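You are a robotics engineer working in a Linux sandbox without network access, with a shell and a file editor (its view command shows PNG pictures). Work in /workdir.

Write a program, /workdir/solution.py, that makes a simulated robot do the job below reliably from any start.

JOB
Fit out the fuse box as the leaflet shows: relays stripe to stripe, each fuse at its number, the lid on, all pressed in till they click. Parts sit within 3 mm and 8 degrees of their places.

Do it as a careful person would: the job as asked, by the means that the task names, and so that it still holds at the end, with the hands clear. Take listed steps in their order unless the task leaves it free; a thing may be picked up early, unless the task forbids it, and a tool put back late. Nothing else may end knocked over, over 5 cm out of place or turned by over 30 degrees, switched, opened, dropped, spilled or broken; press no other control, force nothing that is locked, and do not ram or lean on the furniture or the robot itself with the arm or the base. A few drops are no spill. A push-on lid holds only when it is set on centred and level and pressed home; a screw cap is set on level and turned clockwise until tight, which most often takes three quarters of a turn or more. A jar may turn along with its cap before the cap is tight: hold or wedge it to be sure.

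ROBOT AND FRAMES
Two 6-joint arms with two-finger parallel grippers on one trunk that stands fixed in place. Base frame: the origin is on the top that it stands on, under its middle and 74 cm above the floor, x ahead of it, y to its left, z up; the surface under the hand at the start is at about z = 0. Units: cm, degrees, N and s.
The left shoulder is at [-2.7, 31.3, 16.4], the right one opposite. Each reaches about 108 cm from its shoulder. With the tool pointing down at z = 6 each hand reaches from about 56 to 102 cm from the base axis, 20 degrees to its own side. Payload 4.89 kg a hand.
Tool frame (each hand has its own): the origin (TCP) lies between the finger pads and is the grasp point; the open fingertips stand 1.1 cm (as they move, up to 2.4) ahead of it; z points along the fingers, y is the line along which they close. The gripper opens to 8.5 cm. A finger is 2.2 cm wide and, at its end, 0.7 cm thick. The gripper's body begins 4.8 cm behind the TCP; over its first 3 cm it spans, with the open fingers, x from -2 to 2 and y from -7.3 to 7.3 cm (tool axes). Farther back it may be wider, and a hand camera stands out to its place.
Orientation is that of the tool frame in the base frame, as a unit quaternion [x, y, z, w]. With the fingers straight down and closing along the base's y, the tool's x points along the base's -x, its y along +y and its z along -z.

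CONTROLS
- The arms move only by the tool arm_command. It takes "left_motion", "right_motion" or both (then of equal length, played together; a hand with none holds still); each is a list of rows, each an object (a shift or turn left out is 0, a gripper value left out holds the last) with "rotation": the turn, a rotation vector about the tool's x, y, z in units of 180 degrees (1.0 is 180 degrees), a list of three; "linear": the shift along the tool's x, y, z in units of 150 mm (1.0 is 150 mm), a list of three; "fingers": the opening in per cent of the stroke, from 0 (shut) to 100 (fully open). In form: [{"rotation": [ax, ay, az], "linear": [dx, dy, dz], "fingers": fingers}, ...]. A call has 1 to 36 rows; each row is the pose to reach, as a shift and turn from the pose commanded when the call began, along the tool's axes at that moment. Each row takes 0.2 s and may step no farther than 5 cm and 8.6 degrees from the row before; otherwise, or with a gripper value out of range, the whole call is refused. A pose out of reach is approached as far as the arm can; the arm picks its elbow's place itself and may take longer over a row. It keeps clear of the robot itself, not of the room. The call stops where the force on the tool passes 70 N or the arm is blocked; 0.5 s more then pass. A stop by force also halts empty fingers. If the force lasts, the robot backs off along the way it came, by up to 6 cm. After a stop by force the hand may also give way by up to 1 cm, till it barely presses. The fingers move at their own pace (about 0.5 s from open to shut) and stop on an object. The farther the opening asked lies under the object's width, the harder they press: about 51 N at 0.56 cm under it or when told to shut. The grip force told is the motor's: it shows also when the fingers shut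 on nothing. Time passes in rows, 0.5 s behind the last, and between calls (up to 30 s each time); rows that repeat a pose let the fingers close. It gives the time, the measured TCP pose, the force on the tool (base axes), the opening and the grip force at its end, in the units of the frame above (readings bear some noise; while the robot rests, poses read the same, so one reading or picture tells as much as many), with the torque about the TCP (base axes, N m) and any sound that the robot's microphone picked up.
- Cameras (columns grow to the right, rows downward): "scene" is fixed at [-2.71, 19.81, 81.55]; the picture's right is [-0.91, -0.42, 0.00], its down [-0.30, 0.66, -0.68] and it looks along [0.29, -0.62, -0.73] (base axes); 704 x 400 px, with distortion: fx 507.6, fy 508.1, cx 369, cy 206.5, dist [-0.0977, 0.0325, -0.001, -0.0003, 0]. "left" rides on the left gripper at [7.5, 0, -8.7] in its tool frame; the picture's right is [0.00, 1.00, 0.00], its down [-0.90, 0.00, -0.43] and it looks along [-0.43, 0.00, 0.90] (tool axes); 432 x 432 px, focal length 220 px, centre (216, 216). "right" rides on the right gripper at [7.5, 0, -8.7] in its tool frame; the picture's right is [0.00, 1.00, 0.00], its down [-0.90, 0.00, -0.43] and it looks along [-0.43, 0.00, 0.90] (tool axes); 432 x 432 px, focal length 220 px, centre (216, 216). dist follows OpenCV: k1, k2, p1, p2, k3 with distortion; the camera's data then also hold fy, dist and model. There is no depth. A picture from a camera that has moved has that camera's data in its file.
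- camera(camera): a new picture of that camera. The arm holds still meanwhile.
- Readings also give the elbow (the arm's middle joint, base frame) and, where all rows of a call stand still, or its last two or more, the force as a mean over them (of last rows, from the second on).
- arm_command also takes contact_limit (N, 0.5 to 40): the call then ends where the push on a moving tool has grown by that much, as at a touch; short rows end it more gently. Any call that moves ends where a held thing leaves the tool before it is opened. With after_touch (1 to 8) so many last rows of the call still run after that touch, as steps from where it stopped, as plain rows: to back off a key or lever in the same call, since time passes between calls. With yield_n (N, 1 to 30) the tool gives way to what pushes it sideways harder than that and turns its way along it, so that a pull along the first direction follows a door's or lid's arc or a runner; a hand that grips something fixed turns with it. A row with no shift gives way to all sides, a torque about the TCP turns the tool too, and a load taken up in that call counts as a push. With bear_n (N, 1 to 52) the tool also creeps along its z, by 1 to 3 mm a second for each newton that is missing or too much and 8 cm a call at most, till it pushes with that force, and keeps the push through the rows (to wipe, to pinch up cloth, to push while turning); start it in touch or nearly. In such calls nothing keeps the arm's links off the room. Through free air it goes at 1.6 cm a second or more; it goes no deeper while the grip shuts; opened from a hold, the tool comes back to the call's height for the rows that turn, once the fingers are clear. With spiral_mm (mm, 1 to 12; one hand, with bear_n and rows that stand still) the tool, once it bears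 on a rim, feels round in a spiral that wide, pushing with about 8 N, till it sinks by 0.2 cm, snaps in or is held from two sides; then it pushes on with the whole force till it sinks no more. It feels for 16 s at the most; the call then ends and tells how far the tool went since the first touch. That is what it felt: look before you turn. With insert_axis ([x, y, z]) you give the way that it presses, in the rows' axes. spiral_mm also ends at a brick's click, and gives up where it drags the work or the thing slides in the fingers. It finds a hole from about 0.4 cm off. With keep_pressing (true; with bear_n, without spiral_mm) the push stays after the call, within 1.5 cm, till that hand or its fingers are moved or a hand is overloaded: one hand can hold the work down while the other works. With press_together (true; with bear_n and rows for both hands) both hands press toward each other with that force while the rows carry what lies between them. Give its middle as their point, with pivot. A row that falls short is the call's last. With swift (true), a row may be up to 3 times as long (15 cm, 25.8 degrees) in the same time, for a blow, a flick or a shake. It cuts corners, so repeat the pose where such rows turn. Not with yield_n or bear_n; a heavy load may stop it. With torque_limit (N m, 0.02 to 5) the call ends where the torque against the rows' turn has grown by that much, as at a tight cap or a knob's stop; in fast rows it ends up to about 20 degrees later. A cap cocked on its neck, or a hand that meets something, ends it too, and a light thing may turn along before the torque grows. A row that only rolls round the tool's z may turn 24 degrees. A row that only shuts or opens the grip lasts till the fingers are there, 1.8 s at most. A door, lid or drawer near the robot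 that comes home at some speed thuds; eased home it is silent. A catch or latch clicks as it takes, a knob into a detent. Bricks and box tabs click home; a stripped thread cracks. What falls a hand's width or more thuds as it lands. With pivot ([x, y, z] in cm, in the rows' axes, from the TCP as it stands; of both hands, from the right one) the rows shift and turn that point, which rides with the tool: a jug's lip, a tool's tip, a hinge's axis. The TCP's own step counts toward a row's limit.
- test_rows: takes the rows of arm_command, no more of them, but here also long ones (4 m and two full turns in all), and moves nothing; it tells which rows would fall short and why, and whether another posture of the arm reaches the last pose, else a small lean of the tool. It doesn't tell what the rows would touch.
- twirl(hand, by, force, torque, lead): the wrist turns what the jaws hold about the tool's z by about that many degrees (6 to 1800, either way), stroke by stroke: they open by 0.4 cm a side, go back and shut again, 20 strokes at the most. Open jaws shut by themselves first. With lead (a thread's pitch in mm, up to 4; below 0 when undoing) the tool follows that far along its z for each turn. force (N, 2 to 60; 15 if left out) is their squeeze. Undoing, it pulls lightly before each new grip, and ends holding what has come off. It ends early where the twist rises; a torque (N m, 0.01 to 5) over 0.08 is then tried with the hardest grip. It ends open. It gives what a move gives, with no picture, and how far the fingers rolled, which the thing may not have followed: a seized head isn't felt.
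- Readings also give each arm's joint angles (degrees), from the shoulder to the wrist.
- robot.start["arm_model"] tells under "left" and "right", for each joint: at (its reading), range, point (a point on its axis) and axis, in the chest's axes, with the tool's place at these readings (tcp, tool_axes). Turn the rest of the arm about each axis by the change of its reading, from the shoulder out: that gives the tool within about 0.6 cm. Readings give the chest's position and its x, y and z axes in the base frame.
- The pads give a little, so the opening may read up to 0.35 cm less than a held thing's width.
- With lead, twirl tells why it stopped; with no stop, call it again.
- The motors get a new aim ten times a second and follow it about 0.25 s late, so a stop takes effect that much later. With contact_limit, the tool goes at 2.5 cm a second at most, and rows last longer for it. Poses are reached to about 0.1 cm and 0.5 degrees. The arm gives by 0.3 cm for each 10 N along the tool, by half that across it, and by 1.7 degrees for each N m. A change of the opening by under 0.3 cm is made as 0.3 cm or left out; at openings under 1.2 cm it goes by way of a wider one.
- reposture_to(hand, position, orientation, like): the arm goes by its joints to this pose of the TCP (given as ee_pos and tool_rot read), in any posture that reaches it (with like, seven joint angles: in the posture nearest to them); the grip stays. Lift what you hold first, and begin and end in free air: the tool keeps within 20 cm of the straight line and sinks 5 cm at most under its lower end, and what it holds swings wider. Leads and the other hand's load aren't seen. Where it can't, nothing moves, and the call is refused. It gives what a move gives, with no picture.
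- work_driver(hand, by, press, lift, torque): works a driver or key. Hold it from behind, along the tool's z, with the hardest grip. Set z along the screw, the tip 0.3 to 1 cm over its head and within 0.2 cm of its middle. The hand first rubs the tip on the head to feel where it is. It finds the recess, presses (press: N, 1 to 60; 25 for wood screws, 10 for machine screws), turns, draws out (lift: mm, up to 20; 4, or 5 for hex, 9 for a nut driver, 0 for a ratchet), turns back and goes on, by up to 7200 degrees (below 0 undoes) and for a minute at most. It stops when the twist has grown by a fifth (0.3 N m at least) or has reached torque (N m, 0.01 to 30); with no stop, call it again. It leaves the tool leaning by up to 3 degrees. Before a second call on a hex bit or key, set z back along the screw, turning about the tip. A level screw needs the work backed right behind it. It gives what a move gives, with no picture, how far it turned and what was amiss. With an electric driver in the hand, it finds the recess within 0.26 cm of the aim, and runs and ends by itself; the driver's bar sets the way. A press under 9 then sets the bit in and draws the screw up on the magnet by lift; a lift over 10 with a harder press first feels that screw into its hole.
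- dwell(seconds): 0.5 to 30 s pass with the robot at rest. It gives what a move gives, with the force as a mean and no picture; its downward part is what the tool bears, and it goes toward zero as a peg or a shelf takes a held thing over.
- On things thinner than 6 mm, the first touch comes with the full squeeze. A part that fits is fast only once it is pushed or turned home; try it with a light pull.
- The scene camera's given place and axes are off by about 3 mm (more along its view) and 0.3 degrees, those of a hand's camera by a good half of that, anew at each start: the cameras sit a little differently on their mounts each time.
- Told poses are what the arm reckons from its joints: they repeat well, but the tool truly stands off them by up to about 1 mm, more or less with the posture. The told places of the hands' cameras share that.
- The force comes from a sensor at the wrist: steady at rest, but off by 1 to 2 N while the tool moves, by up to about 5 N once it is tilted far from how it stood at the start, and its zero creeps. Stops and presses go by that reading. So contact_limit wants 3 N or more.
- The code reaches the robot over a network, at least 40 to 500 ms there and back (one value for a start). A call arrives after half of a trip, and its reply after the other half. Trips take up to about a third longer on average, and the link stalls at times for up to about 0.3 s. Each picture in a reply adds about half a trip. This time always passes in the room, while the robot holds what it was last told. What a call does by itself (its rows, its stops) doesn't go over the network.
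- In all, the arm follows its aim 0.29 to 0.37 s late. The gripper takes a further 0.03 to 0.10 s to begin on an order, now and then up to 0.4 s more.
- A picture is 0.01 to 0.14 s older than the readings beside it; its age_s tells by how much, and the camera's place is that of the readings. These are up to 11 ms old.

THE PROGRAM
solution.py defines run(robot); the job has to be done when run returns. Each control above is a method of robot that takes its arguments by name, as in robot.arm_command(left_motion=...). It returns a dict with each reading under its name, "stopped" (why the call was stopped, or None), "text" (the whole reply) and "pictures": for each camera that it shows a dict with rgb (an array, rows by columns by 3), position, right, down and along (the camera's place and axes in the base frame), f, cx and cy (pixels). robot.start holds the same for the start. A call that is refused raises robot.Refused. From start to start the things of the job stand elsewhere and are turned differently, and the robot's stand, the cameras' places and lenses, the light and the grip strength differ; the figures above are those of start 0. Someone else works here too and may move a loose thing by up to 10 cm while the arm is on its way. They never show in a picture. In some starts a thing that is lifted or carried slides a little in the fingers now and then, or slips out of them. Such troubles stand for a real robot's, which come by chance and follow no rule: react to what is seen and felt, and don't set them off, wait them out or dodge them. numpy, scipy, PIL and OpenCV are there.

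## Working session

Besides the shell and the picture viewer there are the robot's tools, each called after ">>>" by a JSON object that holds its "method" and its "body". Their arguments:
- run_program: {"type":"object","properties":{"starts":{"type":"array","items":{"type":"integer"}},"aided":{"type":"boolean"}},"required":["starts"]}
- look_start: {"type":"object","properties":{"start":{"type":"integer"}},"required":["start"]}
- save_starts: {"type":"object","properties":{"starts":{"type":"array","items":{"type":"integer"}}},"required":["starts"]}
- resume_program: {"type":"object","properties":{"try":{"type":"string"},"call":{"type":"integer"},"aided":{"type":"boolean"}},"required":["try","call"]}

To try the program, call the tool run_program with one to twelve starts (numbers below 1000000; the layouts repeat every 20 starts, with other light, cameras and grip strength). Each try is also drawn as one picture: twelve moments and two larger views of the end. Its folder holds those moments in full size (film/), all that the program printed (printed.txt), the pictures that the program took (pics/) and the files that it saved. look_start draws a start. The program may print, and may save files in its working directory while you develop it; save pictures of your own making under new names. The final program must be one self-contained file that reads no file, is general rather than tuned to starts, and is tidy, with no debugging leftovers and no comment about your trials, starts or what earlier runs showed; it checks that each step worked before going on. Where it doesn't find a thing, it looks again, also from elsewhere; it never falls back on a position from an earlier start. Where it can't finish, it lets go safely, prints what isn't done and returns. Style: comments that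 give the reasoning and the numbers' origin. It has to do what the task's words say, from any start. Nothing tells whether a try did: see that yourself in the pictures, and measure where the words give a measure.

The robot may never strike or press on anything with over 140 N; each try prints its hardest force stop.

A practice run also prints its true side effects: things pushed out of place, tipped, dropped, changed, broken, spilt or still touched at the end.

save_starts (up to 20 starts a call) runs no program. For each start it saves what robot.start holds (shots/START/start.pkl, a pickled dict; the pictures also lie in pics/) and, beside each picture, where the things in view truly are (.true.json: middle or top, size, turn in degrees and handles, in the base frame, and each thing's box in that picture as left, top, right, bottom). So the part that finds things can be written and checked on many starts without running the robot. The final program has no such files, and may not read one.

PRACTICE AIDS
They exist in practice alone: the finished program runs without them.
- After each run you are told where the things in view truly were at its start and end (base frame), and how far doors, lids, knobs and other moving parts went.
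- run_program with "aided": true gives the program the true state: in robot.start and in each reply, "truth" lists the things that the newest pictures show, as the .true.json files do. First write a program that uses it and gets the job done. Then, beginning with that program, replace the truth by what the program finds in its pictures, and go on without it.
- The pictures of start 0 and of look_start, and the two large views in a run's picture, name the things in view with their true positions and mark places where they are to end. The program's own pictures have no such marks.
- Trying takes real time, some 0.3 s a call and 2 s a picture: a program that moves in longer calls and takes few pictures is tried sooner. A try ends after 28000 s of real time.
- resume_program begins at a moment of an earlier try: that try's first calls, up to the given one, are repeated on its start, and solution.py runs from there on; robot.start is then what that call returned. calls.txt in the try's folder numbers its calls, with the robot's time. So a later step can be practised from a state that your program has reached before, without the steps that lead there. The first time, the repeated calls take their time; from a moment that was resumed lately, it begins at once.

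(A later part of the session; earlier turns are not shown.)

>>> {"method": "run_program", "body": {"starts": [27,35,36,37,38,39,40,41,42,43,44,45]}}

```text
start 27: the program ran to its end; ended at 311 s after 168 calls; force stops 0; side effects: none; picture: runs/022_start27/film.png
truly, at the start (base frame, cm): orange fuse middle [16.9, -27.3, 2.3], turned -90.0 degrees; yellow fuse middle [16.9, -17.7, 2.3], turned -90.0 degrees; blue fuse middle [23.1, -22.5, 2.3], turned -90.0 degrees; green fuse middle [16.9, -22.5, 2.3], turned -90.0 degrees; brown fuse middle [23.1, -27.3, 2.3], turned -90.0 degrees; red fuse middle [23.1, -17.7, 2.3], turned -90.0 degrees; black relay middle [14.5, -62.5, 2.6], turned -90.0 degrees; grey relay middle [14.5, -74.5, 2.6], turned -90.0 degrees; black relay middle [14.5, -68.5, 2.6], turned -90.0 degrees; fuse box lid middle [27.1, -71.3, 3.3], turned -75.0 degrees; ball mast middle [26.5, 3.0, 5.3], turned -90.0 degrees; brass finial middle [27.5, 10.0, 2.1], turned -90.0 degrees; vane bearing middle [18.5, 3.0, 0.5], turned -90.0 degrees; vane arrow middle [35.0, 19.5, 2.5], turned -90.0 degrees; compass cover middle [20.0, 10.0, 0.6], turned -90.0 degrees; east arm middle [27.9, 24.2, 4.3], turned -90.0 degrees
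truly, at the end (base frame, cm): orange fuse middle [27.8, -38.2, 4.9], turned -90.0 degrees; yellow fuse middle [27.8, -40.9, 4.9], turned -90.0 degrees; blue fuse middle [27.8, -43.6, 4.9], turned -90.0 degrees; green fuse middle [27.8, -46.3, 4.9], turned -90.0 degrees; brown fuse middle [27.8, -49.0, 4.9], turned -90.0 degrees; red fuse middle [27.8, -51.8, 4.9], turned -90.0 degrees; black relay middle [33.5, -39.6, 5.2], turned -90.0 degrees; grey relay middle [33.5, -45.0, 5.2], turned -89.0 degrees; black relay middle [33.5, -50.4, 5.2], turned -90.0 degrees; fuse box lid middle [30.0, -45.0, 6.9], turned -90.0 degrees; leaflet middle [50.1, -45.0, 13.3], turned -90.0 degrees; vane arrow middle [35.0, 19.5, 2.5], turned -90.0 degrees; ball mast middle [26.5, 3.0, 5.3], turned -90.0 degrees; brass finial middle [27.5, 10.0, 2.1], turned -90.0 degrees; east arm middle [27.9, 24.2, 4.3], turned -90.0 degrees; west arm middle [22.3, 23.3, 4.3], turned -90.0 degrees
!! renamed grey relay > black relay for grey relay; !! renamed relay in glare > grey relay for grey relay; Done: three relays, six fuses and the lid have clicked in.;

start 35: the program ran to its end; ended at 289 s after 160 calls; force stops 0; side effects: none; picture: runs/022_start35/film.png
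truly, at the start (base frame, cm): orange fuse middle [16.9, -27.3, 2.3], turned -90.0 degrees; yellow fuse middle [16.9, -17.7, 2.3], turned -90.0 degrees; blue fuse middle [23.1, -22.5, 2.3], turned -90.0 degrees; green fuse middle [16.9, -22.5, 2.3], turned -90.0 degrees; brown fuse middle [23.1, -27.3, 2.3], turned -90.0 degrees; red fuse middle [23.1, -17.7, 2.3], turned -90.0 degrees; black relay middle [14.5, -62.5, 2.6], turned -90.0 degrees; grey relay middle [14.5, -74.5, 2.6], turned -90.0 degrees; black relay middle [14.5, -68.5, 2.6], turned -90.0 degrees; fuse box lid middle [28.9, -68.6, 3.3], turned -97.0 degrees; ball mast middle [26.5, 3.0, 5.3], turned -90.0 degrees; brass finial middle [27.5, 10.0, 2.1], turned -90.0 degrees; vane arrow middle [35.0, 19.5, 2.5], turned -90.0 degrees; vane bearing middle [18.5, 3.0, 0.5], turned -90.0 degrees; compass cover middle [20.0, 10.0, 0.6], turned -90.0 degrees; east arm middle [27.9, 24.2, 4.3], turned -90.0 degrees
truly, at the end (base frame, cm): orange fuse middle [27.8, -38.3, 4.9], turned -90.0 degrees; yellow fuse middle [27.8, -41.0, 4.9], turned -90.0 degrees; blue fuse middle [27.8, -43.7, 4.9], turned -90.0 degrees; green fuse middle [27.8, -46.4, 4.9], turned -90.0 degrees; brown fuse middle [27.8, -49.1, 4.9], turned -90.0 degrees; red fuse middle [27.8, -51.8, 4.9], turned -90.0 degrees; black relay middle [33.5, -50.4, 5.2], turned -90.0 degrees; grey relay middle [33.5, -45.0, 5.2], turned -90.0 degrees; black relay middle [33.5, -39.6, 5.2], turned -90.0 degrees; fuse box lid middle [30.0, -45.0, 6.9], turned -90.0 degrees; leaflet middle [50.1, -45.0, 13.3], turned -90.0 degrees; vane arrow middle [35.0, 19.5, 2.5], turned -90.0 degrees; east arm middle [27.9, 24.2, 4.3], turned -90.0 degrees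; west arm middle [22.3, 23.3, 4.3], turned -90.0 degrees; brass finial middle [27.5, 10.0, 2.1], turned -90.0 degrees; ball mast middle [26.5, 3.0, 5.3], turned -90.0 degrees
Done: three relays, six fuses and the lid have clicked in.;

start 36: the program ran to its end; ended at 366 s after 173 calls; force stops 0; side effects: none; picture: runs/022_start36/film.png
truly, at the start (base frame, cm): orange fuse middle [16.9, -27.3, 2.3], turned -90.0 degrees; yellow fuse middle [16.9, -17.7, 2.3], turned -90.0 degrees; blue fuse middle [23.1, -22.5, 2.3], turned -90.0 degrees; green fuse middle [16.9, -22.5, 2.3], turned -90.0 degrees; brown fuse middle [23.1, -27.3, 2.3], turned -90.0 degrees; red fuse middle [23.1, -17.7, 2.3], turned -90.0 degrees; black relay middle [14.5, -62.5, 2.6], turned -90.0 degrees; grey relay middle [14.5, -74.5, 2.6], turned -90.0 degrees; black relay middle [14.5, -68.5, 2.6], turned -90.0 degrees; fuse box lid middle [27.6, -70.4, 3.3], turned -106.0 degrees; ball mast middle [26.5, 3.0, 5.3], turned -90.0 degrees; brass finial middle [27.5, 10.0, 2.1], turned -90.0 degrees; vane arrow middle [35.0, 19.5, 2.5], turned -90.0 degrees; east arm middle [27.9, 24.2, 4.3], turned -90.0 degrees; vane bearing middle [18.5, 3.0, 0.5], turned -90.0 degrees; compass cover middle [20.0, 10.0, 0.6], turned -90.0 degrees
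truly, at the end (base frame, cm): orange fuse middle [27.8, -38.3, 4.9], turned -90.0 degrees; yellow fuse middle [27.8, -41.0, 4.9], turned -90.0 degrees; blue fuse middle [27.8, -43.7, 4.9], turned -90.0 degrees; green fuse middle [27.8, -46.4, 4.9], turned -90.0 degrees; brown fuse middle [27.8, -49.1, 4.9], turned -90.0 degrees; red fuse middle [27.8, -51.8, 4.9], turned -90.0 degrees; black relay middle [33.5, -39.6, 5.2], turned -90.0 degrees; grey relay middle [33.5, -45.0, 5.2], turned -90.0 degrees; black relay middle [33.5, -50.4, 5.2], turned -90.0 degrees; fuse box lid middle [30.0, -45.0, 6.9], turned -90.0 degrees; leaflet middle [50.1, -45.0, 13.3], turned -90.0 degrees; vane arrow middle [35.0, 19.5, 2.5], turned -90.0 degrees; east arm middle [27.9, 24.2, 4.3], turned -90.0 degrees; brass finial middle [27.5, 10.0, 2.1], turned -90.0 degrees; ball mast middle [26.5, 3.0, 5.3], turned -90.0 degrees; leaflet middle [49.1, 47.0, 13.3], turned -90.0 degrees
!! slipped [ 28.12 -65.21  16.03]; Done: three relays, six fuses and the lid have clicked in.;

start 37: the program ran to its end; ended at 301 s after 164 calls; force stops 0; side effects: none; picture: runs/022_start37/film.png
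truly, at the start (base frame, cm): orange fuse middle [16.9, -27.3, 2.3], turned -90.0 degrees; yellow fuse middle [16.9, -17.7, 2.3], turned -90.0 degrees; blue fuse middle [23.1, -22.5, 2.3], turned -90.0 degrees; green fuse middle [16.9, -22.5, 2.3], turned -90.0 degrees; brown fuse middle [23.1, -27.3, 2.3], turned -90.0 degrees; red fuse middle [23.1, -17.7, 2.3], turned -90.0 degrees; black relay middle [14.5, -62.5, 2.6], turned -90.0 degrees; grey relay middle [14.5, -74.5, 2.6], turned -90.0 degrees; black relay middle [14.5, -68.5, 2.6], turned -90.0 degrees; fuse box lid middle [31.2, -69.6, 3.3], turned -94.0 degrees; ball mast middle [26.5, 3.0, 5.3], turned -90.0 degrees; leaflet middle [50.1, -45.0, 13.3], turned -90.0 degrees; brass finial middle [27.5, 10.0, 2.1], turned -90.0 degrees; vane bearing middle [18.5, 3.0, 0.5], turned -90.0 degrees; compass cover middle [20.0, 10.0, 0.6], turned -90.0 degrees; vane arrow middle [35.0, 19.5, 2.5], turned -90.0 degrees
truly, at the end (base frame, cm): orange fuse middle [27.8, -38.2, 4.9], turned -90.0 degrees; yellow fuse middle [27.8, -40.9, 4.9], turned -90.0 degrees; blue fuse middle [27.8, -43.6, 4.9], turned -90.0 degrees; green fuse middle [27.8, -46.3, 4.9], turned -90.0 degrees; brown fuse middle [27.8, -49.0, 4.9], turned -90.0 degrees; red fuse middle [27.8, -51.8, 4.9], turned -90.0 degrees; black relay middle [33.5, -39.6, 5.2], turned -90.0 degrees; grey relay middle [33.5, -45.0, 5.2], turned -90.0 degrees; black relay middle [33.5, -50.4, 5.2], turned -90.0 degrees; fuse box lid middle [30.0, -45.0, 6.9], turned -90.0 degrees; leaflet middle [50.1, -45.0, 13.3], turned -90.0 degrees; vane arrow middle [35.0, 19.5, 2.5], turned -90.0 degrees; ball mast middle [26.5, 3.0, 5.3], turned -90.0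 degrees; brass finial middle [27.5, 10.0, 2.1], turned -90.0 degrees; east arm middle [27.9, 24.2, 4.3], turned -90.0 degrees; west arm middle [22.3, 23.3, 4.3], turned -90.0 degrees
!! renamed grey relay > black relay for grey relay; !! renamed relay in glare > grey relay for grey relay; Done: three relays, six fuses and the lid have clicked in.;

start 38: the program ran to its end; ended at 290 s after 160 calls; force stops 0; side effects: none; picture: runs/022_start38/film.png
truly, at the start (base frame, cm): orange fuse middle [16.9, -27.3, 2.3], turned -90.0 degrees; yellow fuse middle [16.9, -17.7, 2.3], turned -90.0 degrees; blue fuse middle [23.1, -22.5, 2.3], turned -90.0 degrees; green fuse middle [16.9, -22.5, 2.3], turned -90.0 degrees; brown fuse middle [23.1, -27.3, 2.3], turned -90.0 degrees; red fuse middle [23.1, -17.7, 2.3], turned -90.0 degrees; black relay middle [14.5, -62.5, 2.6], turned -90.0 degrees; grey relay middle [14.5, -74.5, 2.6], turned -90.0 degrees; black relay middle [14.5, -68.5, 2.6], turned -90.0 degrees; fuse box lid middle [29.3, -72.6, 3.3], turned -99.0 degrees; ball mast middle [26.5, 3.0, 5.3], turned -90.0 degrees; brass finial middle [27.5, 10.0, 2.1], turned -90.0 degrees; vane arrow middle [35.0, 19.5, 2.5], turned -90.0 degrees; vane bearing middle [18.5, 3.0, 0.5], turned -90.0 degrees; compass cover middle [20.0, 10.0, 0.6], turned -90.0 degrees; east arm middle [27.9, 24.2, 4.3], turned -90.0 degrees
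truly, at the end (base frame, cm): orange fuse middle [27.8, -38.2, 4.9], turned -90.0 degrees; yellow fuse middle [27.8, -40.9, 4.9], turned -90.0 degrees; blue fuse middle [27.8, -43.6, 4.9], turned -90.0 degrees; green fuse middle [27.8, -46.3, 4.9], turned -90.0 degrees; brown fuse middle [27.8, -49.0, 4.9], turned -90.0 degrees; red fuse middle [27.8, -51.8, 4.9], turned -90.0 degrees; black relay middle [33.5, -39.6, 5.2], turned -90.0 degrees; grey relay middle [33.5, -45.0, 5.2], turned -90.0 degrees; black relay middle [33.5, -50.4, 5.2], turned -89.0 degrees; fuse box lid middle [30.0, -45.0, 6.9], turned -90.0 degrees; leaflet middle [50.2, -43.7, 13.3], turned -91.0 degrees; vane arrow middle [35.0, 19.5, 2.5], turned -90.0 degrees; east arm middle [27.9, 24.2, 4.3], turned -90.0 degrees; brass finial middle [27.5, 10.0, 2.1], turned -90.0 degrees; ball mast middle [26.5, 3.0, 5.3], turned -90.0 degrees; west arm middle [22.3, 23.3, 4.3], turned -90.0 degrees
Done: three relays, six fuses and the lid have clicked in.;

start 39: the program ran to its end; ended at 457 s after 203 calls; force stops 0; side effects: none; picture: runs/022_start39/film.png
truly, at the start (base frame, cm): orange fuse middle [16.9, -27.3, 2.3], turned -90.0 degrees; yellow fuse middle [16.9, -17.7, 2.3], turned -90.0 degrees; blue fuse middle [23.1, -22.5, 2.3], turned -90.0 degrees; green fuse middle [16.9, -22.5, 2.3], turned -90.0 degrees; brown fuse middle [23.1, -27.3, 2.3], turned -90.0 degrees; red fuse middle [23.1, -17.7, 2.3], turned -90.0 degrees; black relay middle [14.5, -62.5, 2.6], turned -90.0 degrees; grey relay middle [14.5, -74.5, 2.6], turned -90.0 degrees; black relay middle [14.5, -68.5, 2.6], turned -90.0 degrees; fuse box lid middle [28.5, -67.1,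 3.3], turned -96.0 degrees; ball mast middle [26.5, 3.0, 5.3], turned -90.0 degrees; brass finial middle [27.5, 10.0, 2.1], turned -90.0 degrees; vane arrow middle [35.0, 19.5, 2.5], turned -90.0 degrees; vane bearing middle [18.5, 3.0, 0.5], turned -90.0 degrees; east arm middle [27.9, 24.2, 4.3], turned -90.0 degrees; compass cover middle [20.0, 10.0, 0.6], turned -90.0 degrees
truly, at the end (base frame, cm): orange fuse middle [27.8, -38.2, 4.9], turned -90.0 degrees; yellow fuse middle [27.8, -40.9, 4.9], turned -90.0 degrees; blue fuse middle [27.8, -43.6, 4.9], turned -90.0 degrees; green fuse middle [27.8, -46.3, 4.9], turned -90.0 degrees; brown fuse middle [27.8, -49.0, 4.9], turned -90.0 degrees; red fuse middle [27.8, -51.8, 4.9], turned -90.0 degrees; black relay middle [33.5, -39.6, 5.2], turned -90.0 degrees; grey relay middle [33.5, -45.0, 5.2], turned -90.0 degrees; black relay middle [33.5, -50.4, 5.2], turned -90.0 degrees; fuse box lid middle [30.0, -45.0, 6.9], turned -90.0 degrees; leaflet middle [50.0, -45.2, 13.3], turned -91.0 degrees; vane arrow middle [35.0, 19.5, 2.5], turned -90.0 degrees; east arm middle [27.9, 24.2, 4.3], turned -90.0 degrees; brass finial middle [27.5, 10.0, 2.1], turned -90.0 degrees; ball mast middle [26.5, 3.0, 5.3], turned -90.0 degrees; west arm middle [22.3, 23.3, 4.3], turned -90.0 degrees
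!! no click 45; !! no click 52; !! no click 45; !! no click 52; !! no click 45; !! no click 52; !! put back [ 28.09 -49.03  10.12]; !! renamed fuse 50 > fuse 50 for fuse 70; Done: three relays, six fuses and the lid have clicked in.;

start 40: the program ran to its end; ended at 290 s after 164 calls; force stops 0; side effects: none; picture: runs/022_start40/film.png
truly, at the start (base frame, cm): orange fuse middle [16.9, -27.3, 2.3], turned -90.0 degrees; yellow fuse middle [16.9, -17.7, 2.3], turned -90.0 degrees; blue fuse middle [23.1, -22.5, 2.3], turned -90.0 degrees; green fuse middle [16.9, -22.5, 2.3], turned -90.0 degrees; brown fuse middle [23.1, -27.3, 2.3], turned -90.0 degrees; red fuse middle [23.1, -17.7, 2.3], turned -90.0 degrees; black relay middle [14.5, -62.5, 2.6], turned -90.0 degrees; grey relay middle [14.5, -74.5, 2.6], turned -90.0 degrees; black relay middle [14.5, -68.5, 2.6], turned -90.0 degrees; fuse box lid middle [31.2, -71.9, 3.3], turned -90.0 degrees; ball mast middle [26.5, 3.0, 5.3], turned -90.0 degrees; brass finial middle [27.5, 10.0, 2.1], turned -90.0 degrees; vane bearing middle [18.5, 3.0, 0.5], turned -90.0 degrees; vane arrow middle [35.0, 19.5, 2.5], turned -90.0 degrees; compass cover middle [20.0, 10.0, 0.6], turned -90.0 degrees; east arm middle [27.9, 24.2, 4.3], turned -90.0 degrees
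truly, at the end (base frame, cm): orange fuse middle [27.8, -38.2, 4.9], turned -90.0 degrees; yellow fuse middle [27.8, -40.9, 4.9], turned -90.0 degrees; blue fuse middle [27.8, -43.6, 4.9], turned -90.0 degrees; green fuse middle [27.8, -46.3, 4.9], turned -90.0 degrees; brown fuse middle [27.8, -49.0, 4.9], turned -90.0 degrees; red fuse middle [27.8, -51.7, 4.9], turned -90.0 degrees; black relay middle [33.5, -39.6, 5.2], turned -90.0 degrees; grey relay middle [33.5, -45.0, 5.2], turned -90.0 degrees; black relay middle [33.5, -50.4, 5.2], turned -90.0 degrees; fuse box lid middle [30.0, -45.0, 6.9], turned -90.0 degrees; leaflet middle [50.1, -45.0, 13.3], turned -90.0 degrees; vane arrow middle [35.0, 19.5, 2.5], turned -90.0 degrees; ball mast middle [26.5, 3.0, 5.3], turned -90.0 degrees; east arm middle [27.9, 24.2, 4.3], turned -90.0 degrees; brass finial middle [27.5, 10.0, 2.1], turned -90.0 degrees; west arm middle [22.3, 23.3, 4.3], turned -90.0 degrees
!! renamed relay in glare > grey relay for grey relay; Done: three relays, six fuses and the lid have clicked in.;

start 41: the program ran to its end; ended at 335 s after 168 calls; force stops 0; side effects: none; picture: runs/022_start41/film.png
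truly, at the start (base frame, cm): orange fuse middle [16.9, -27.3, 2.3], turned -90.0 degrees; yellow fuse middle [16.9, -17.7, 2.3], turned -90.0 degrees; blue fuse middle [23.1, -22.5, 2.3], turned -90.0 degrees; green fuse middle [16.9, -22.5, 2.3], turned -90.0 degrees; brown fuse middle [23.1, -27.3, 2.3], turned -90.0 degrees; red fuse middle [23.1, -17.7, 2.3], turned -90.0 degrees; black relay middle [14.5, -62.5, 2.6], turned -90.0 degrees; grey relay middle [14.5, -74.5, 2.6], turned -90.0 degrees; black relay middle [14.5, -68.5, 2.6], turned -90.0 degrees; fuse box lid middle [29.7, -69.9, 3.3], turned -70.0 degrees; ball mast middle [26.5, 3.0, 5.3], turned -90.0 degrees; brass finial middle [27.5, 10.0, 2.1], turned -90.0 degrees; vane arrow middle [35.0, 19.5, 2.5], turned -90.0 degrees; vane bearing middle [18.5, 3.0, 0.5], turned -90.0 degrees; leaflet middle [50.1, -45.0, 13.3], turned -90.0 degrees; compass cover middle [20.0, 10.0, 0.6], turned -90.0 degrees
truly, at the end (base frame, cm): orange fuse middle [27.8, -38.2, 4.9], turned -90.0 degrees; yellow fuse middle [27.8, -40.9, 4.9], turned -90.0 degrees; blue fuse middle [27.8, -43.6, 4.9], turned -90.0 degrees; green fuse middle [27.8, -46.3, 4.9], turned -90.0 degrees; brown fuse middle [27.8, -49.0, 4.9], turned -90.0 degrees; red fuse middle [27.8, -51.8, 4.9], turned -90.0 degrees; black relay middle [33.5, -39.6, 5.2], turned -90.0 degrees; grey relay middle [33.5, -45.0, 5.2], turned -89.0 degrees; black relay middle [33.5, -50.4, 5.2], turned -89.0 degrees; fuse box lid middle [30.0, -45.0, 6.9], turned -90.0 degrees; leaflet middle [50.1, -45.0, 13.3], turned -90.0 degrees; vane arrow middle [35.0, 19.5, 2.5], turned -90.0 degrees; ball mast middle [26.5, 3.0, 5.3], turned -90.0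 degrees; brass finial middle [27.5, 10.0, 2.1], turned -90.0 degrees; east arm middle [27.9, 24.2, 4.3], turned -90.0 degrees; west arm middle [22.3, 23.3, 4.3], turned -90.0 degrees
Not done: the lid isn't seen in its place. Still to fit: lid.;

start 42: the program ran to its end; ended at 299 s after 160 calls; force stops 0; side effects: none; picture: runs/022_start42/film.png
truly, at the start (base frame, cm): orange fuse middle [16.9, -27.3, 2.3], turned -90.0 degrees; yellow fuse middle [16.9, -17.7, 2.3], turned -90.0 degrees; blue fuse middle [23.1, -22.5, 2.3], turned -90.0 degrees; green fuse middle [16.9, -22.5, 2.3], turned -90.0 degrees; brown fuse middle [23.1, -27.3, 2.3], turned -90.0 degrees; red fuse middle [23.1, -17.7, 2.3], turned -90.0 degrees; black relay middle [14.5, -62.5, 2.6], turned -90.0 degrees; grey relay middle [14.5, -74.5, 2.6], turned -90.0 degrees; black relay middle [14.5, -68.5, 2.6], turned -90.0 degrees; fuse box lid middle [32.4, -67.6, 3.3], turned -91.0 degrees; ball mast middle [26.5, 3.0, 5.3], turned -90.0 degrees; brass finial middle [27.5, 10.0, 2.1], turned -90.0 degrees; vane arrow middle [35.0, 19.5, 2.5], turned -90.0 degrees; east arm middle [27.9, 24.2, 4.3], turned -90.0 degrees; vane bearing middle [18.5, 3.0, 0.5], turned -90.0 degrees; compass cover middle [20.0, 10.0, 0.6], turned -90.0 degrees
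truly, at the end (base frame, cm): orange fuse middle [27.8, -38.2, 4.9], turned -90.0 degrees; yellow fuse middle [27.8, -40.9, 4.9], turned -90.0 degrees; blue fuse middle [27.8, -43.6, 4.9], turned -90.0 degrees; green fuse middle [27.8, -46.3, 4.9], turned -90.0 degrees; brown fuse middle [27.8, -49.0, 4.9], turned -90.0 degrees; red fuse middle [27.8, -51.8, 4.9], turned -90.0 degrees; black relay middle [33.5, -39.6, 5.2], turned -90.0 degrees; grey relay middle [33.5, -45.0, 5.2], turned -90.0 degrees; black relay middle [33.5, -50.4, 5.2], turned -90.0 degrees; fuse box lid middle [30.0, -45.0, 6.9], turned -90.0 degrees; leaflet middle [50.1, -45.0, 13.3], turned -90.0 degrees; vane arrow middle [35.0, 19.5, 2.5], turned -90.0 degrees; east arm middle [27.9, 24.2, 4.3], turned -90.0 degrees; brass finial middle [27.5, 10.0, 2.1], turned -90.0 degrees; ball mast middle [26.5, 3.0, 5.3], turned -90.0 degrees; leaflet middle [49.1, 47.0, 13.3], turned -90.0 degrees
Done: three relays, six fuses and the lid have clicked in.;

start 43: the program ran to its end; ended at 333 s after 190 calls; force stops 0; side effects: none; picture: runs/022_start43/film.png
truly, at the start (base frame, cm): orange fuse middle [16.9, -27.3, 2.3], turned -90.0 degrees; yellow fuse middle [16.9, -17.7, 2.3], turned -90.0 degrees; blue fuse middle [23.1, -22.5, 2.3], turned -90.0 degrees; green fuse middle [16.9, -22.5, 2.3], turned -90.0 degrees; brown fuse middle [23.1, -27.3, 2.3], turned -90.0 degrees; red fuse middle [23.1, -17.7, 2.3], turned -90.0 degrees; black relay middle [14.5, -62.5, 2.6], turned -90.0 degrees; grey relay middle [14.5, -74.5, 2.6], turned -90.0 degrees; black relay middle [14.5, -68.5, 2.6], turned -90.0 degrees; fuse box lid middle [28.2, -70.8,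 3.3], turned -70.0 degrees; ball mast middle [26.5, 3.0, 5.3], turned -90.0 degrees; brass finial middle [27.5, 10.0, 2.1], turned -90.0 degrees; vane bearing middle [18.5, 3.0, 0.5], turned -90.0 degrees; vane arrow middle [35.0, 19.5, 2.5], turned -90.0 degrees; compass cover middle [20.0, 10.0, 0.6], turned -90.0 degrees; east arm middle [27.9, 24.2, 4.3], turned -90.0 degrees
truly, at the end (base frame, cm): orange fuse middle [27.8, -38.2, 4.9], turned -90.0 degrees; yellow fuse middle [27.8, -40.9, 4.9], turned -90.0 degrees; blue fuse middle [27.8, -43.6, 4.9], turned -90.0 degrees; green fuse middle [27.8, -46.3, 4.9], turned -90.0 degrees; brown fuse middle [27.8, -49.0, 4.9], turned -90.0 degrees; red fuse middle [27.8, -51.8, 4.9], turned -90.0 degrees; black relay middle [33.5, -39.6, 5.2], turned -90.0 degrees; grey relay middle [33.5, -45.0, 5.2], turned -90.0 degrees; black relay middle [33.5, -50.4, 5.2], turned -90.0 degrees; fuse box lid middle [30.0, -45.0, 6.9], turned -90.0 degrees; leaflet middle [50.1, -45.0, 13.3], turned -90.0 degrees; vane arrow middle [35.0, 19.5, 2.5], turned -90.0 degrees; ball mast middle [26.5, 3.0, 5.3], turned -90.0 degrees; east arm middle [27.9, 24.2, 4.3], turned -90.0 degrees; brass finial middle [27.5, 10.0, 2.1], turned -90.0 degrees; west arm middle [22.3, 23.3, 4.3], turned -90.0 degrees
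!! renamed relay in glare > grey relay for grey relay; !! gone lid(28.13,-70.74,6.5,110.0|0.85); Done: three relays, six fuses and the lid have clicked in.;

start 44: the program ran to its end; ended at 303 s after 160 calls; force stops 0; side effects: none; picture: runs/022_start44/film.png
truly, at the start (base frame, cm): orange fuse middle [16.9, -27.3, 2.3], turned -90.0 degrees; yellow fuse middle [16.9, -17.7, 2.3], turned -90.0 degrees; blue fuse middle [23.1, -22.5, 2.3], turned -90.0 degrees; green fuse middle [16.9, -22.5, 2.3], turned -90.0 degrees; brown fuse middle [23.1, -27.3, 2.3], turned -90.0 degrees; red fuse middle [23.1, -17.7, 2.3], turned -90.0 degrees; black relay middle [14.5, -62.5, 2.6], turned -90.0 degrees; grey relay middle [14.5, -74.5, 2.6], turned -90.0 degrees; black relay middle [14.5, -68.5, 2.6], turned -90.0 degrees; fuse box lid middle [28.3, -68.9, 3.3], turned -69.0 degrees; ball mast middle [26.5, 3.0, 5.3], turned -90.0 degrees; brass finial middle [27.5, 10.0, 2.1], turned -90.0 degrees; leaflet middle [50.1, -45.0, 13.3], turned -90.0 degrees; vane arrow middle [35.0, 19.5, 2.5], turned -90.0 degrees; vane bearing middle [18.5, 3.0, 0.5], turned -90.0 degrees
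truly, at the end (base frame, cm): orange fuse middle [27.8, -38.2, 4.9], turned -90.0 degrees; yellow fuse middle [27.8, -40.9, 4.9], turned -90.0 degrees; blue fuse middle [27.8, -43.6, 4.9], turned -90.0 degrees; green fuse middle [27.8, -46.3, 4.9], turned -90.0 degrees; brown fuse middle [27.8, -49.0, 4.9], turned -90.0 degrees; red fuse middle [27.8, -51.8, 4.9], turned -90.0 degrees; black relay middle [33.5, -39.6, 5.2], turned -90.0 degrees; grey relay middle [33.5, -45.0, 5.2], turned -90.0 degrees; black relay middle [33.5, -50.4, 5.2], turned -90.0 degrees; fuse box lid middle [30.0, -45.0, 6.9], turned -90.0 degrees; leaflet middle [50.1, -45.0, 13.3], turned -90.0 degrees; vane arrow middle [35.0, 19.5, 2.5], turned -90.0 degrees; ball mast middle [26.5, 3.0, 5.3], turned -90.0 degrees; brass finial middle [27.5, 10.0, 2.1], turned -90.0 degrees; east arm middle [27.9, 24.2, 4.3], turned -90.0 degrees; west arm middle [22.3, 23.3, 4.3], turned -90.0 degrees
Done: three relays, six fuses and the lid have clicked in.;

start 45: the program ran to its end; ended at 294 s after 160 calls; force stops 0; side effects: none; picture: runs/022_start45/film.png
truly, at the start (base frame, cm): orange fuse middle [16.9, -27.3, 2.3], turned -90.0 degrees; yellow fuse middle [16.9, -17.7, 2.3], turned -90.0 degrees; blue fuse middle [23.1, -22.5, 2.3], turned -90.0 degrees; green fuse middle [16.9, -22.5, 2.3], turned -90.0 degrees; brown fuse middle [23.1, -27.3, 2.3], turned -90.0 degrees; red fuse middle [23.1, -17.7, 2.3], turned -90.0 degrees; black relay middle [14.5, -62.5, 2.6], turned -90.0 degrees; grey relay middle [14.5, -74.5, 2.6], turned -90.0 degrees; black relay middle [14.5, -68.5, 2.6], turned -90.0 degrees; fuse box lid middle [25.6, -71.5,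 3.3], turned -95.0 degrees; ball mast middle [26.5, 3.0, 5.3], turned -90.0 degrees; brass finial middle [27.5, 10.0, 2.1], turned -90.0 degrees; vane arrow middle [35.0, 19.5, 2.5], turned -90.0 degrees; vane bearing middle [18.5, 3.0, 0.5], turned -90.0 degrees; east arm middle [27.9, 24.2, 4.3], turned -90.0 degrees; compass cover middle [20.0, 10.0, 0.6], turned -90.0 degrees
truly, at the end (base frame, cm): orange fuse middle [27.8, -38.2, 4.9], turned -90.0 degrees; yellow fuse middle [27.8, -40.9, 4.9], turned -90.0 degrees; blue fuse middle [27.8, -43.6, 4.9], turned -90.0 degrees; green fuse middle [27.8, -46.3, 4.9], turned -90.0 degrees; brown fuse middle [27.8, -49.0, 4.9], turned -90.0 degrees; red fuse middle [27.8, -51.8, 4.9], turned -90.0 degrees; black relay middle [33.5, -39.6, 5.2], turned -90.0 degrees; grey relay middle [33.5, -45.0, 5.2], turned -90.0 degrees; black relay middle [33.5, -50.4, 5.2], turned -90.0 degrees; fuse box lid middle [30.0, -45.0, 6.9], turned -90.0 degrees; leaflet middle [50.1, -45.0, 13.3], turned -90.0 degrees; vane arrow middle [35.0, 19.5, 2.5], turned -90.0 degrees; east arm middle [27.9, 24.2, 4.3], turned -90.0 degrees; brass finial middle [27.5, 10.0, 2.1], turned -90.0 degrees; ball mast middle [26.5, 3.0, 5.3], turned -90.0 degrees; west arm middle [22.3, 23.3, 4.3], turned -90.0 degrees
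!! renamed relay in glare > grey relay for grey relay; Done: three relays, six fuses and the lid have clicked in.;
```

```bash
cd /workdir && wc -l src/*.py && cat build.sh && cat src/a_head.py
```

```text
  136 src/a_head.py
  291 src/b_vision.py
  103 src/c_hand.py
  251 src/d_job.py
   21 src/x_exp.py
   48 src/z_dev.py
    7 src/z_err.py
  857 total
#!/bin/sh
cd /workdir; cat src/a_head.py src/b_vision.py src/c_hand.py src/d_job.py > solution.py
[ "$1" = dev ] && cat src/z_dev.py >> solution.py
python3 -m py_compile solution.py
"""Fit out the fuse box: three relays, six fuses, then the lid, each pressed in till it clicks.

The right arm does it all and sees with its hand camera. Lengths are in cm, angles in degrees and
forces in N. Poses are 4 x 4 matrices in the base frame.
"""
from collections import Counter
from dataclasses import dataclass
from itertools import product

import cv2
import numpy as np
from scipy.optimize import linear_sum_assignment
from scipy.spatial.transform import Rotation


# ---------------------------------------------------------------------------------------- the kit
# These are the kit's own sizes. Where its things stand is found in the pictures.

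@dataclass(frozen=True)
class Kind:
    """A kind of part. Its frame lies in the middle of its top, z up; the fingers close along y."""
    length: float    # of the top, along x
    width: float     # of the top, along y
    flank: float     # height of the body under that top
    height: float    # from the top down to the tips of the blades, or to the lid's rim
    stored: float    # the top's height over the table as it waits to be fitted
    seated: float    # the top's height over the panel when it has clicked home
    pinch: float     # how far under the top the pads take it
    gap: float       # opening of the fingers that passes round it, yet between its neighbours
    margin: float    # rim of background that is matched along with it in a picture


RELAY = Kind(length=2.8, width=2.8, flank=2.7, height=3.7, stored=4.4, seated=2.7, pinch=1.0, gap=4.1, margin=0.6)
FUSE = Kind(length=3.0, width=1.0, flank=2.3, height=3.4, stored=4.0, seated=2.3, pinch=0.8, gap=2.0, margin=0.45)
# The lid is clear, so its dark handle stands for it.
LID = Kind(length=5.8, width=1.55, flank=2.3, height=6.5, stored=6.5, seated=5.8, pinch=0.7, gap=4.5, margin=1.0)

# The box's frame lies in the middle of its panel; x runs from the row of fuses to the row of relays.
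PANEL_HEIGHT = 4.3
PANEL_HALF = (5.8, 8.2)
RELAY_PLACES = [(3.55, 5.4 * (1 - k)) for k in range(3)]
FUSE_PLACES = [(-2.15, 2.7 * (2.5 - k)) for k in range(6)]
NUMBER_X = -4.38    # where each slot's number is printed
SEAT_X = -0.06      # a seated part stands this far from the middle of its printed outline

# The leaflet: relays first, the grey one in the middle, then the fuses, each row from the left.
RELAY_ORDER = ["black relay", "grey relay", "black relay"]
UNREAD = "relay in glare"    # the name of a relay whose print is burnt out in the picture
# The colour code of blade fuses as hues: yellow, green, orange, red, blue and brown.
FUSE_HUES = {"20": 54, "30": 139, "40": 22, "50": -1, "60": 215, "70": 23}
# The printed characters as pen strokes on a grid from 0 to 8: pairs of right and up.
STROKES = {"0": "48 17 04 11 40 71 84 77 48", "1": "16 58 50", "2": "06 28 68 86 64 00 80",
           "3": "07 38 77 75 34 83 71 40 01", "4": "60 68 02 82", "5": "78 18 04 45 84 81 40 01",
           "6": "77 48 17 03 11 40 71 83 74 45 03", "7": "08 88 43 30", "V": "08 40 88"}


@dataclass(eq=False)
class Part:
    """A part as it was seen, or as it is to sit in the box."""
    name: str
    kind: Kind
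    frame: np.ndarray
    score: float = 0.0
    examined: bool = False    # its name was read from close by


class Unfinished(Exception):
    """A step can't be done; the text says why."""


# ----------------------------------------------------------------------------------------- frames

def pose(p=(0, 0, 0), rotvec=(0, 0, 0)):
    T = np.eye(4)
    T[:3, :3] = Rotation.from_rotvec(rotvec, degrees=True).as_matrix()
    T[:3, 3] = p
    return T


def turned(p, yaw):
    return pose(p, (0, 0, yaw))


def tool_pose(p, yaw=0.0, lean=0.0):
    """Fingers down and closing along y, the wrist leaning towards +x by lean, all turned by yaw."""
    return turned(p, yaw) @ pose(rotvec=(0, 180 + lean, 0))


def lifted(T, dz):
    return pose((0, 0, dz)) @ T


def at_level(T, z):
    return lifted(T, z - T[2, 3])


def inv(T):
    return np.linalg.inv(T)


def apply(T, points):
    return np.asarray(points, float) @ T[:3, :3].T + T[:3, 3]


def rotvec_of(T):
    return Rotation.from_matrix(T[:3, :3]).as_rotvec(degrees=True)


def yaw_of(T):
    """The turn about the vertical, read from the y axis, which stays level when the tool leans."""
    return np.degrees(np.arctan2(-T[0, 1], T[1, 1]))


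def wrapped(angle):
    return (angle + 180) % 360 - 180


def apart(A, B):
    """Level distance between two frames."""
    return np.linalg.norm(A[:2, 3] - B[:2, 3])


def twist(frame, part):
    """The least turn from a frame to a part. Only a relay whose stripe shows has a front."""
    period = 90 if part.name == UNREAD else 360 if part.kind is RELAY else 180
    return (yaw_of(part.frame) - yaw_of(frame) + period / 2) % period - period / 2


def ticks(half, step):
    return np.arange(-round(half / step), round(half / step) + 1) * step


def grid(half_x, half_y, step):
    return np.stack(np.broadcast_arrays(ticks(half_x, step)[:, None], ticks(half_y, step), 0.0), -1)
```

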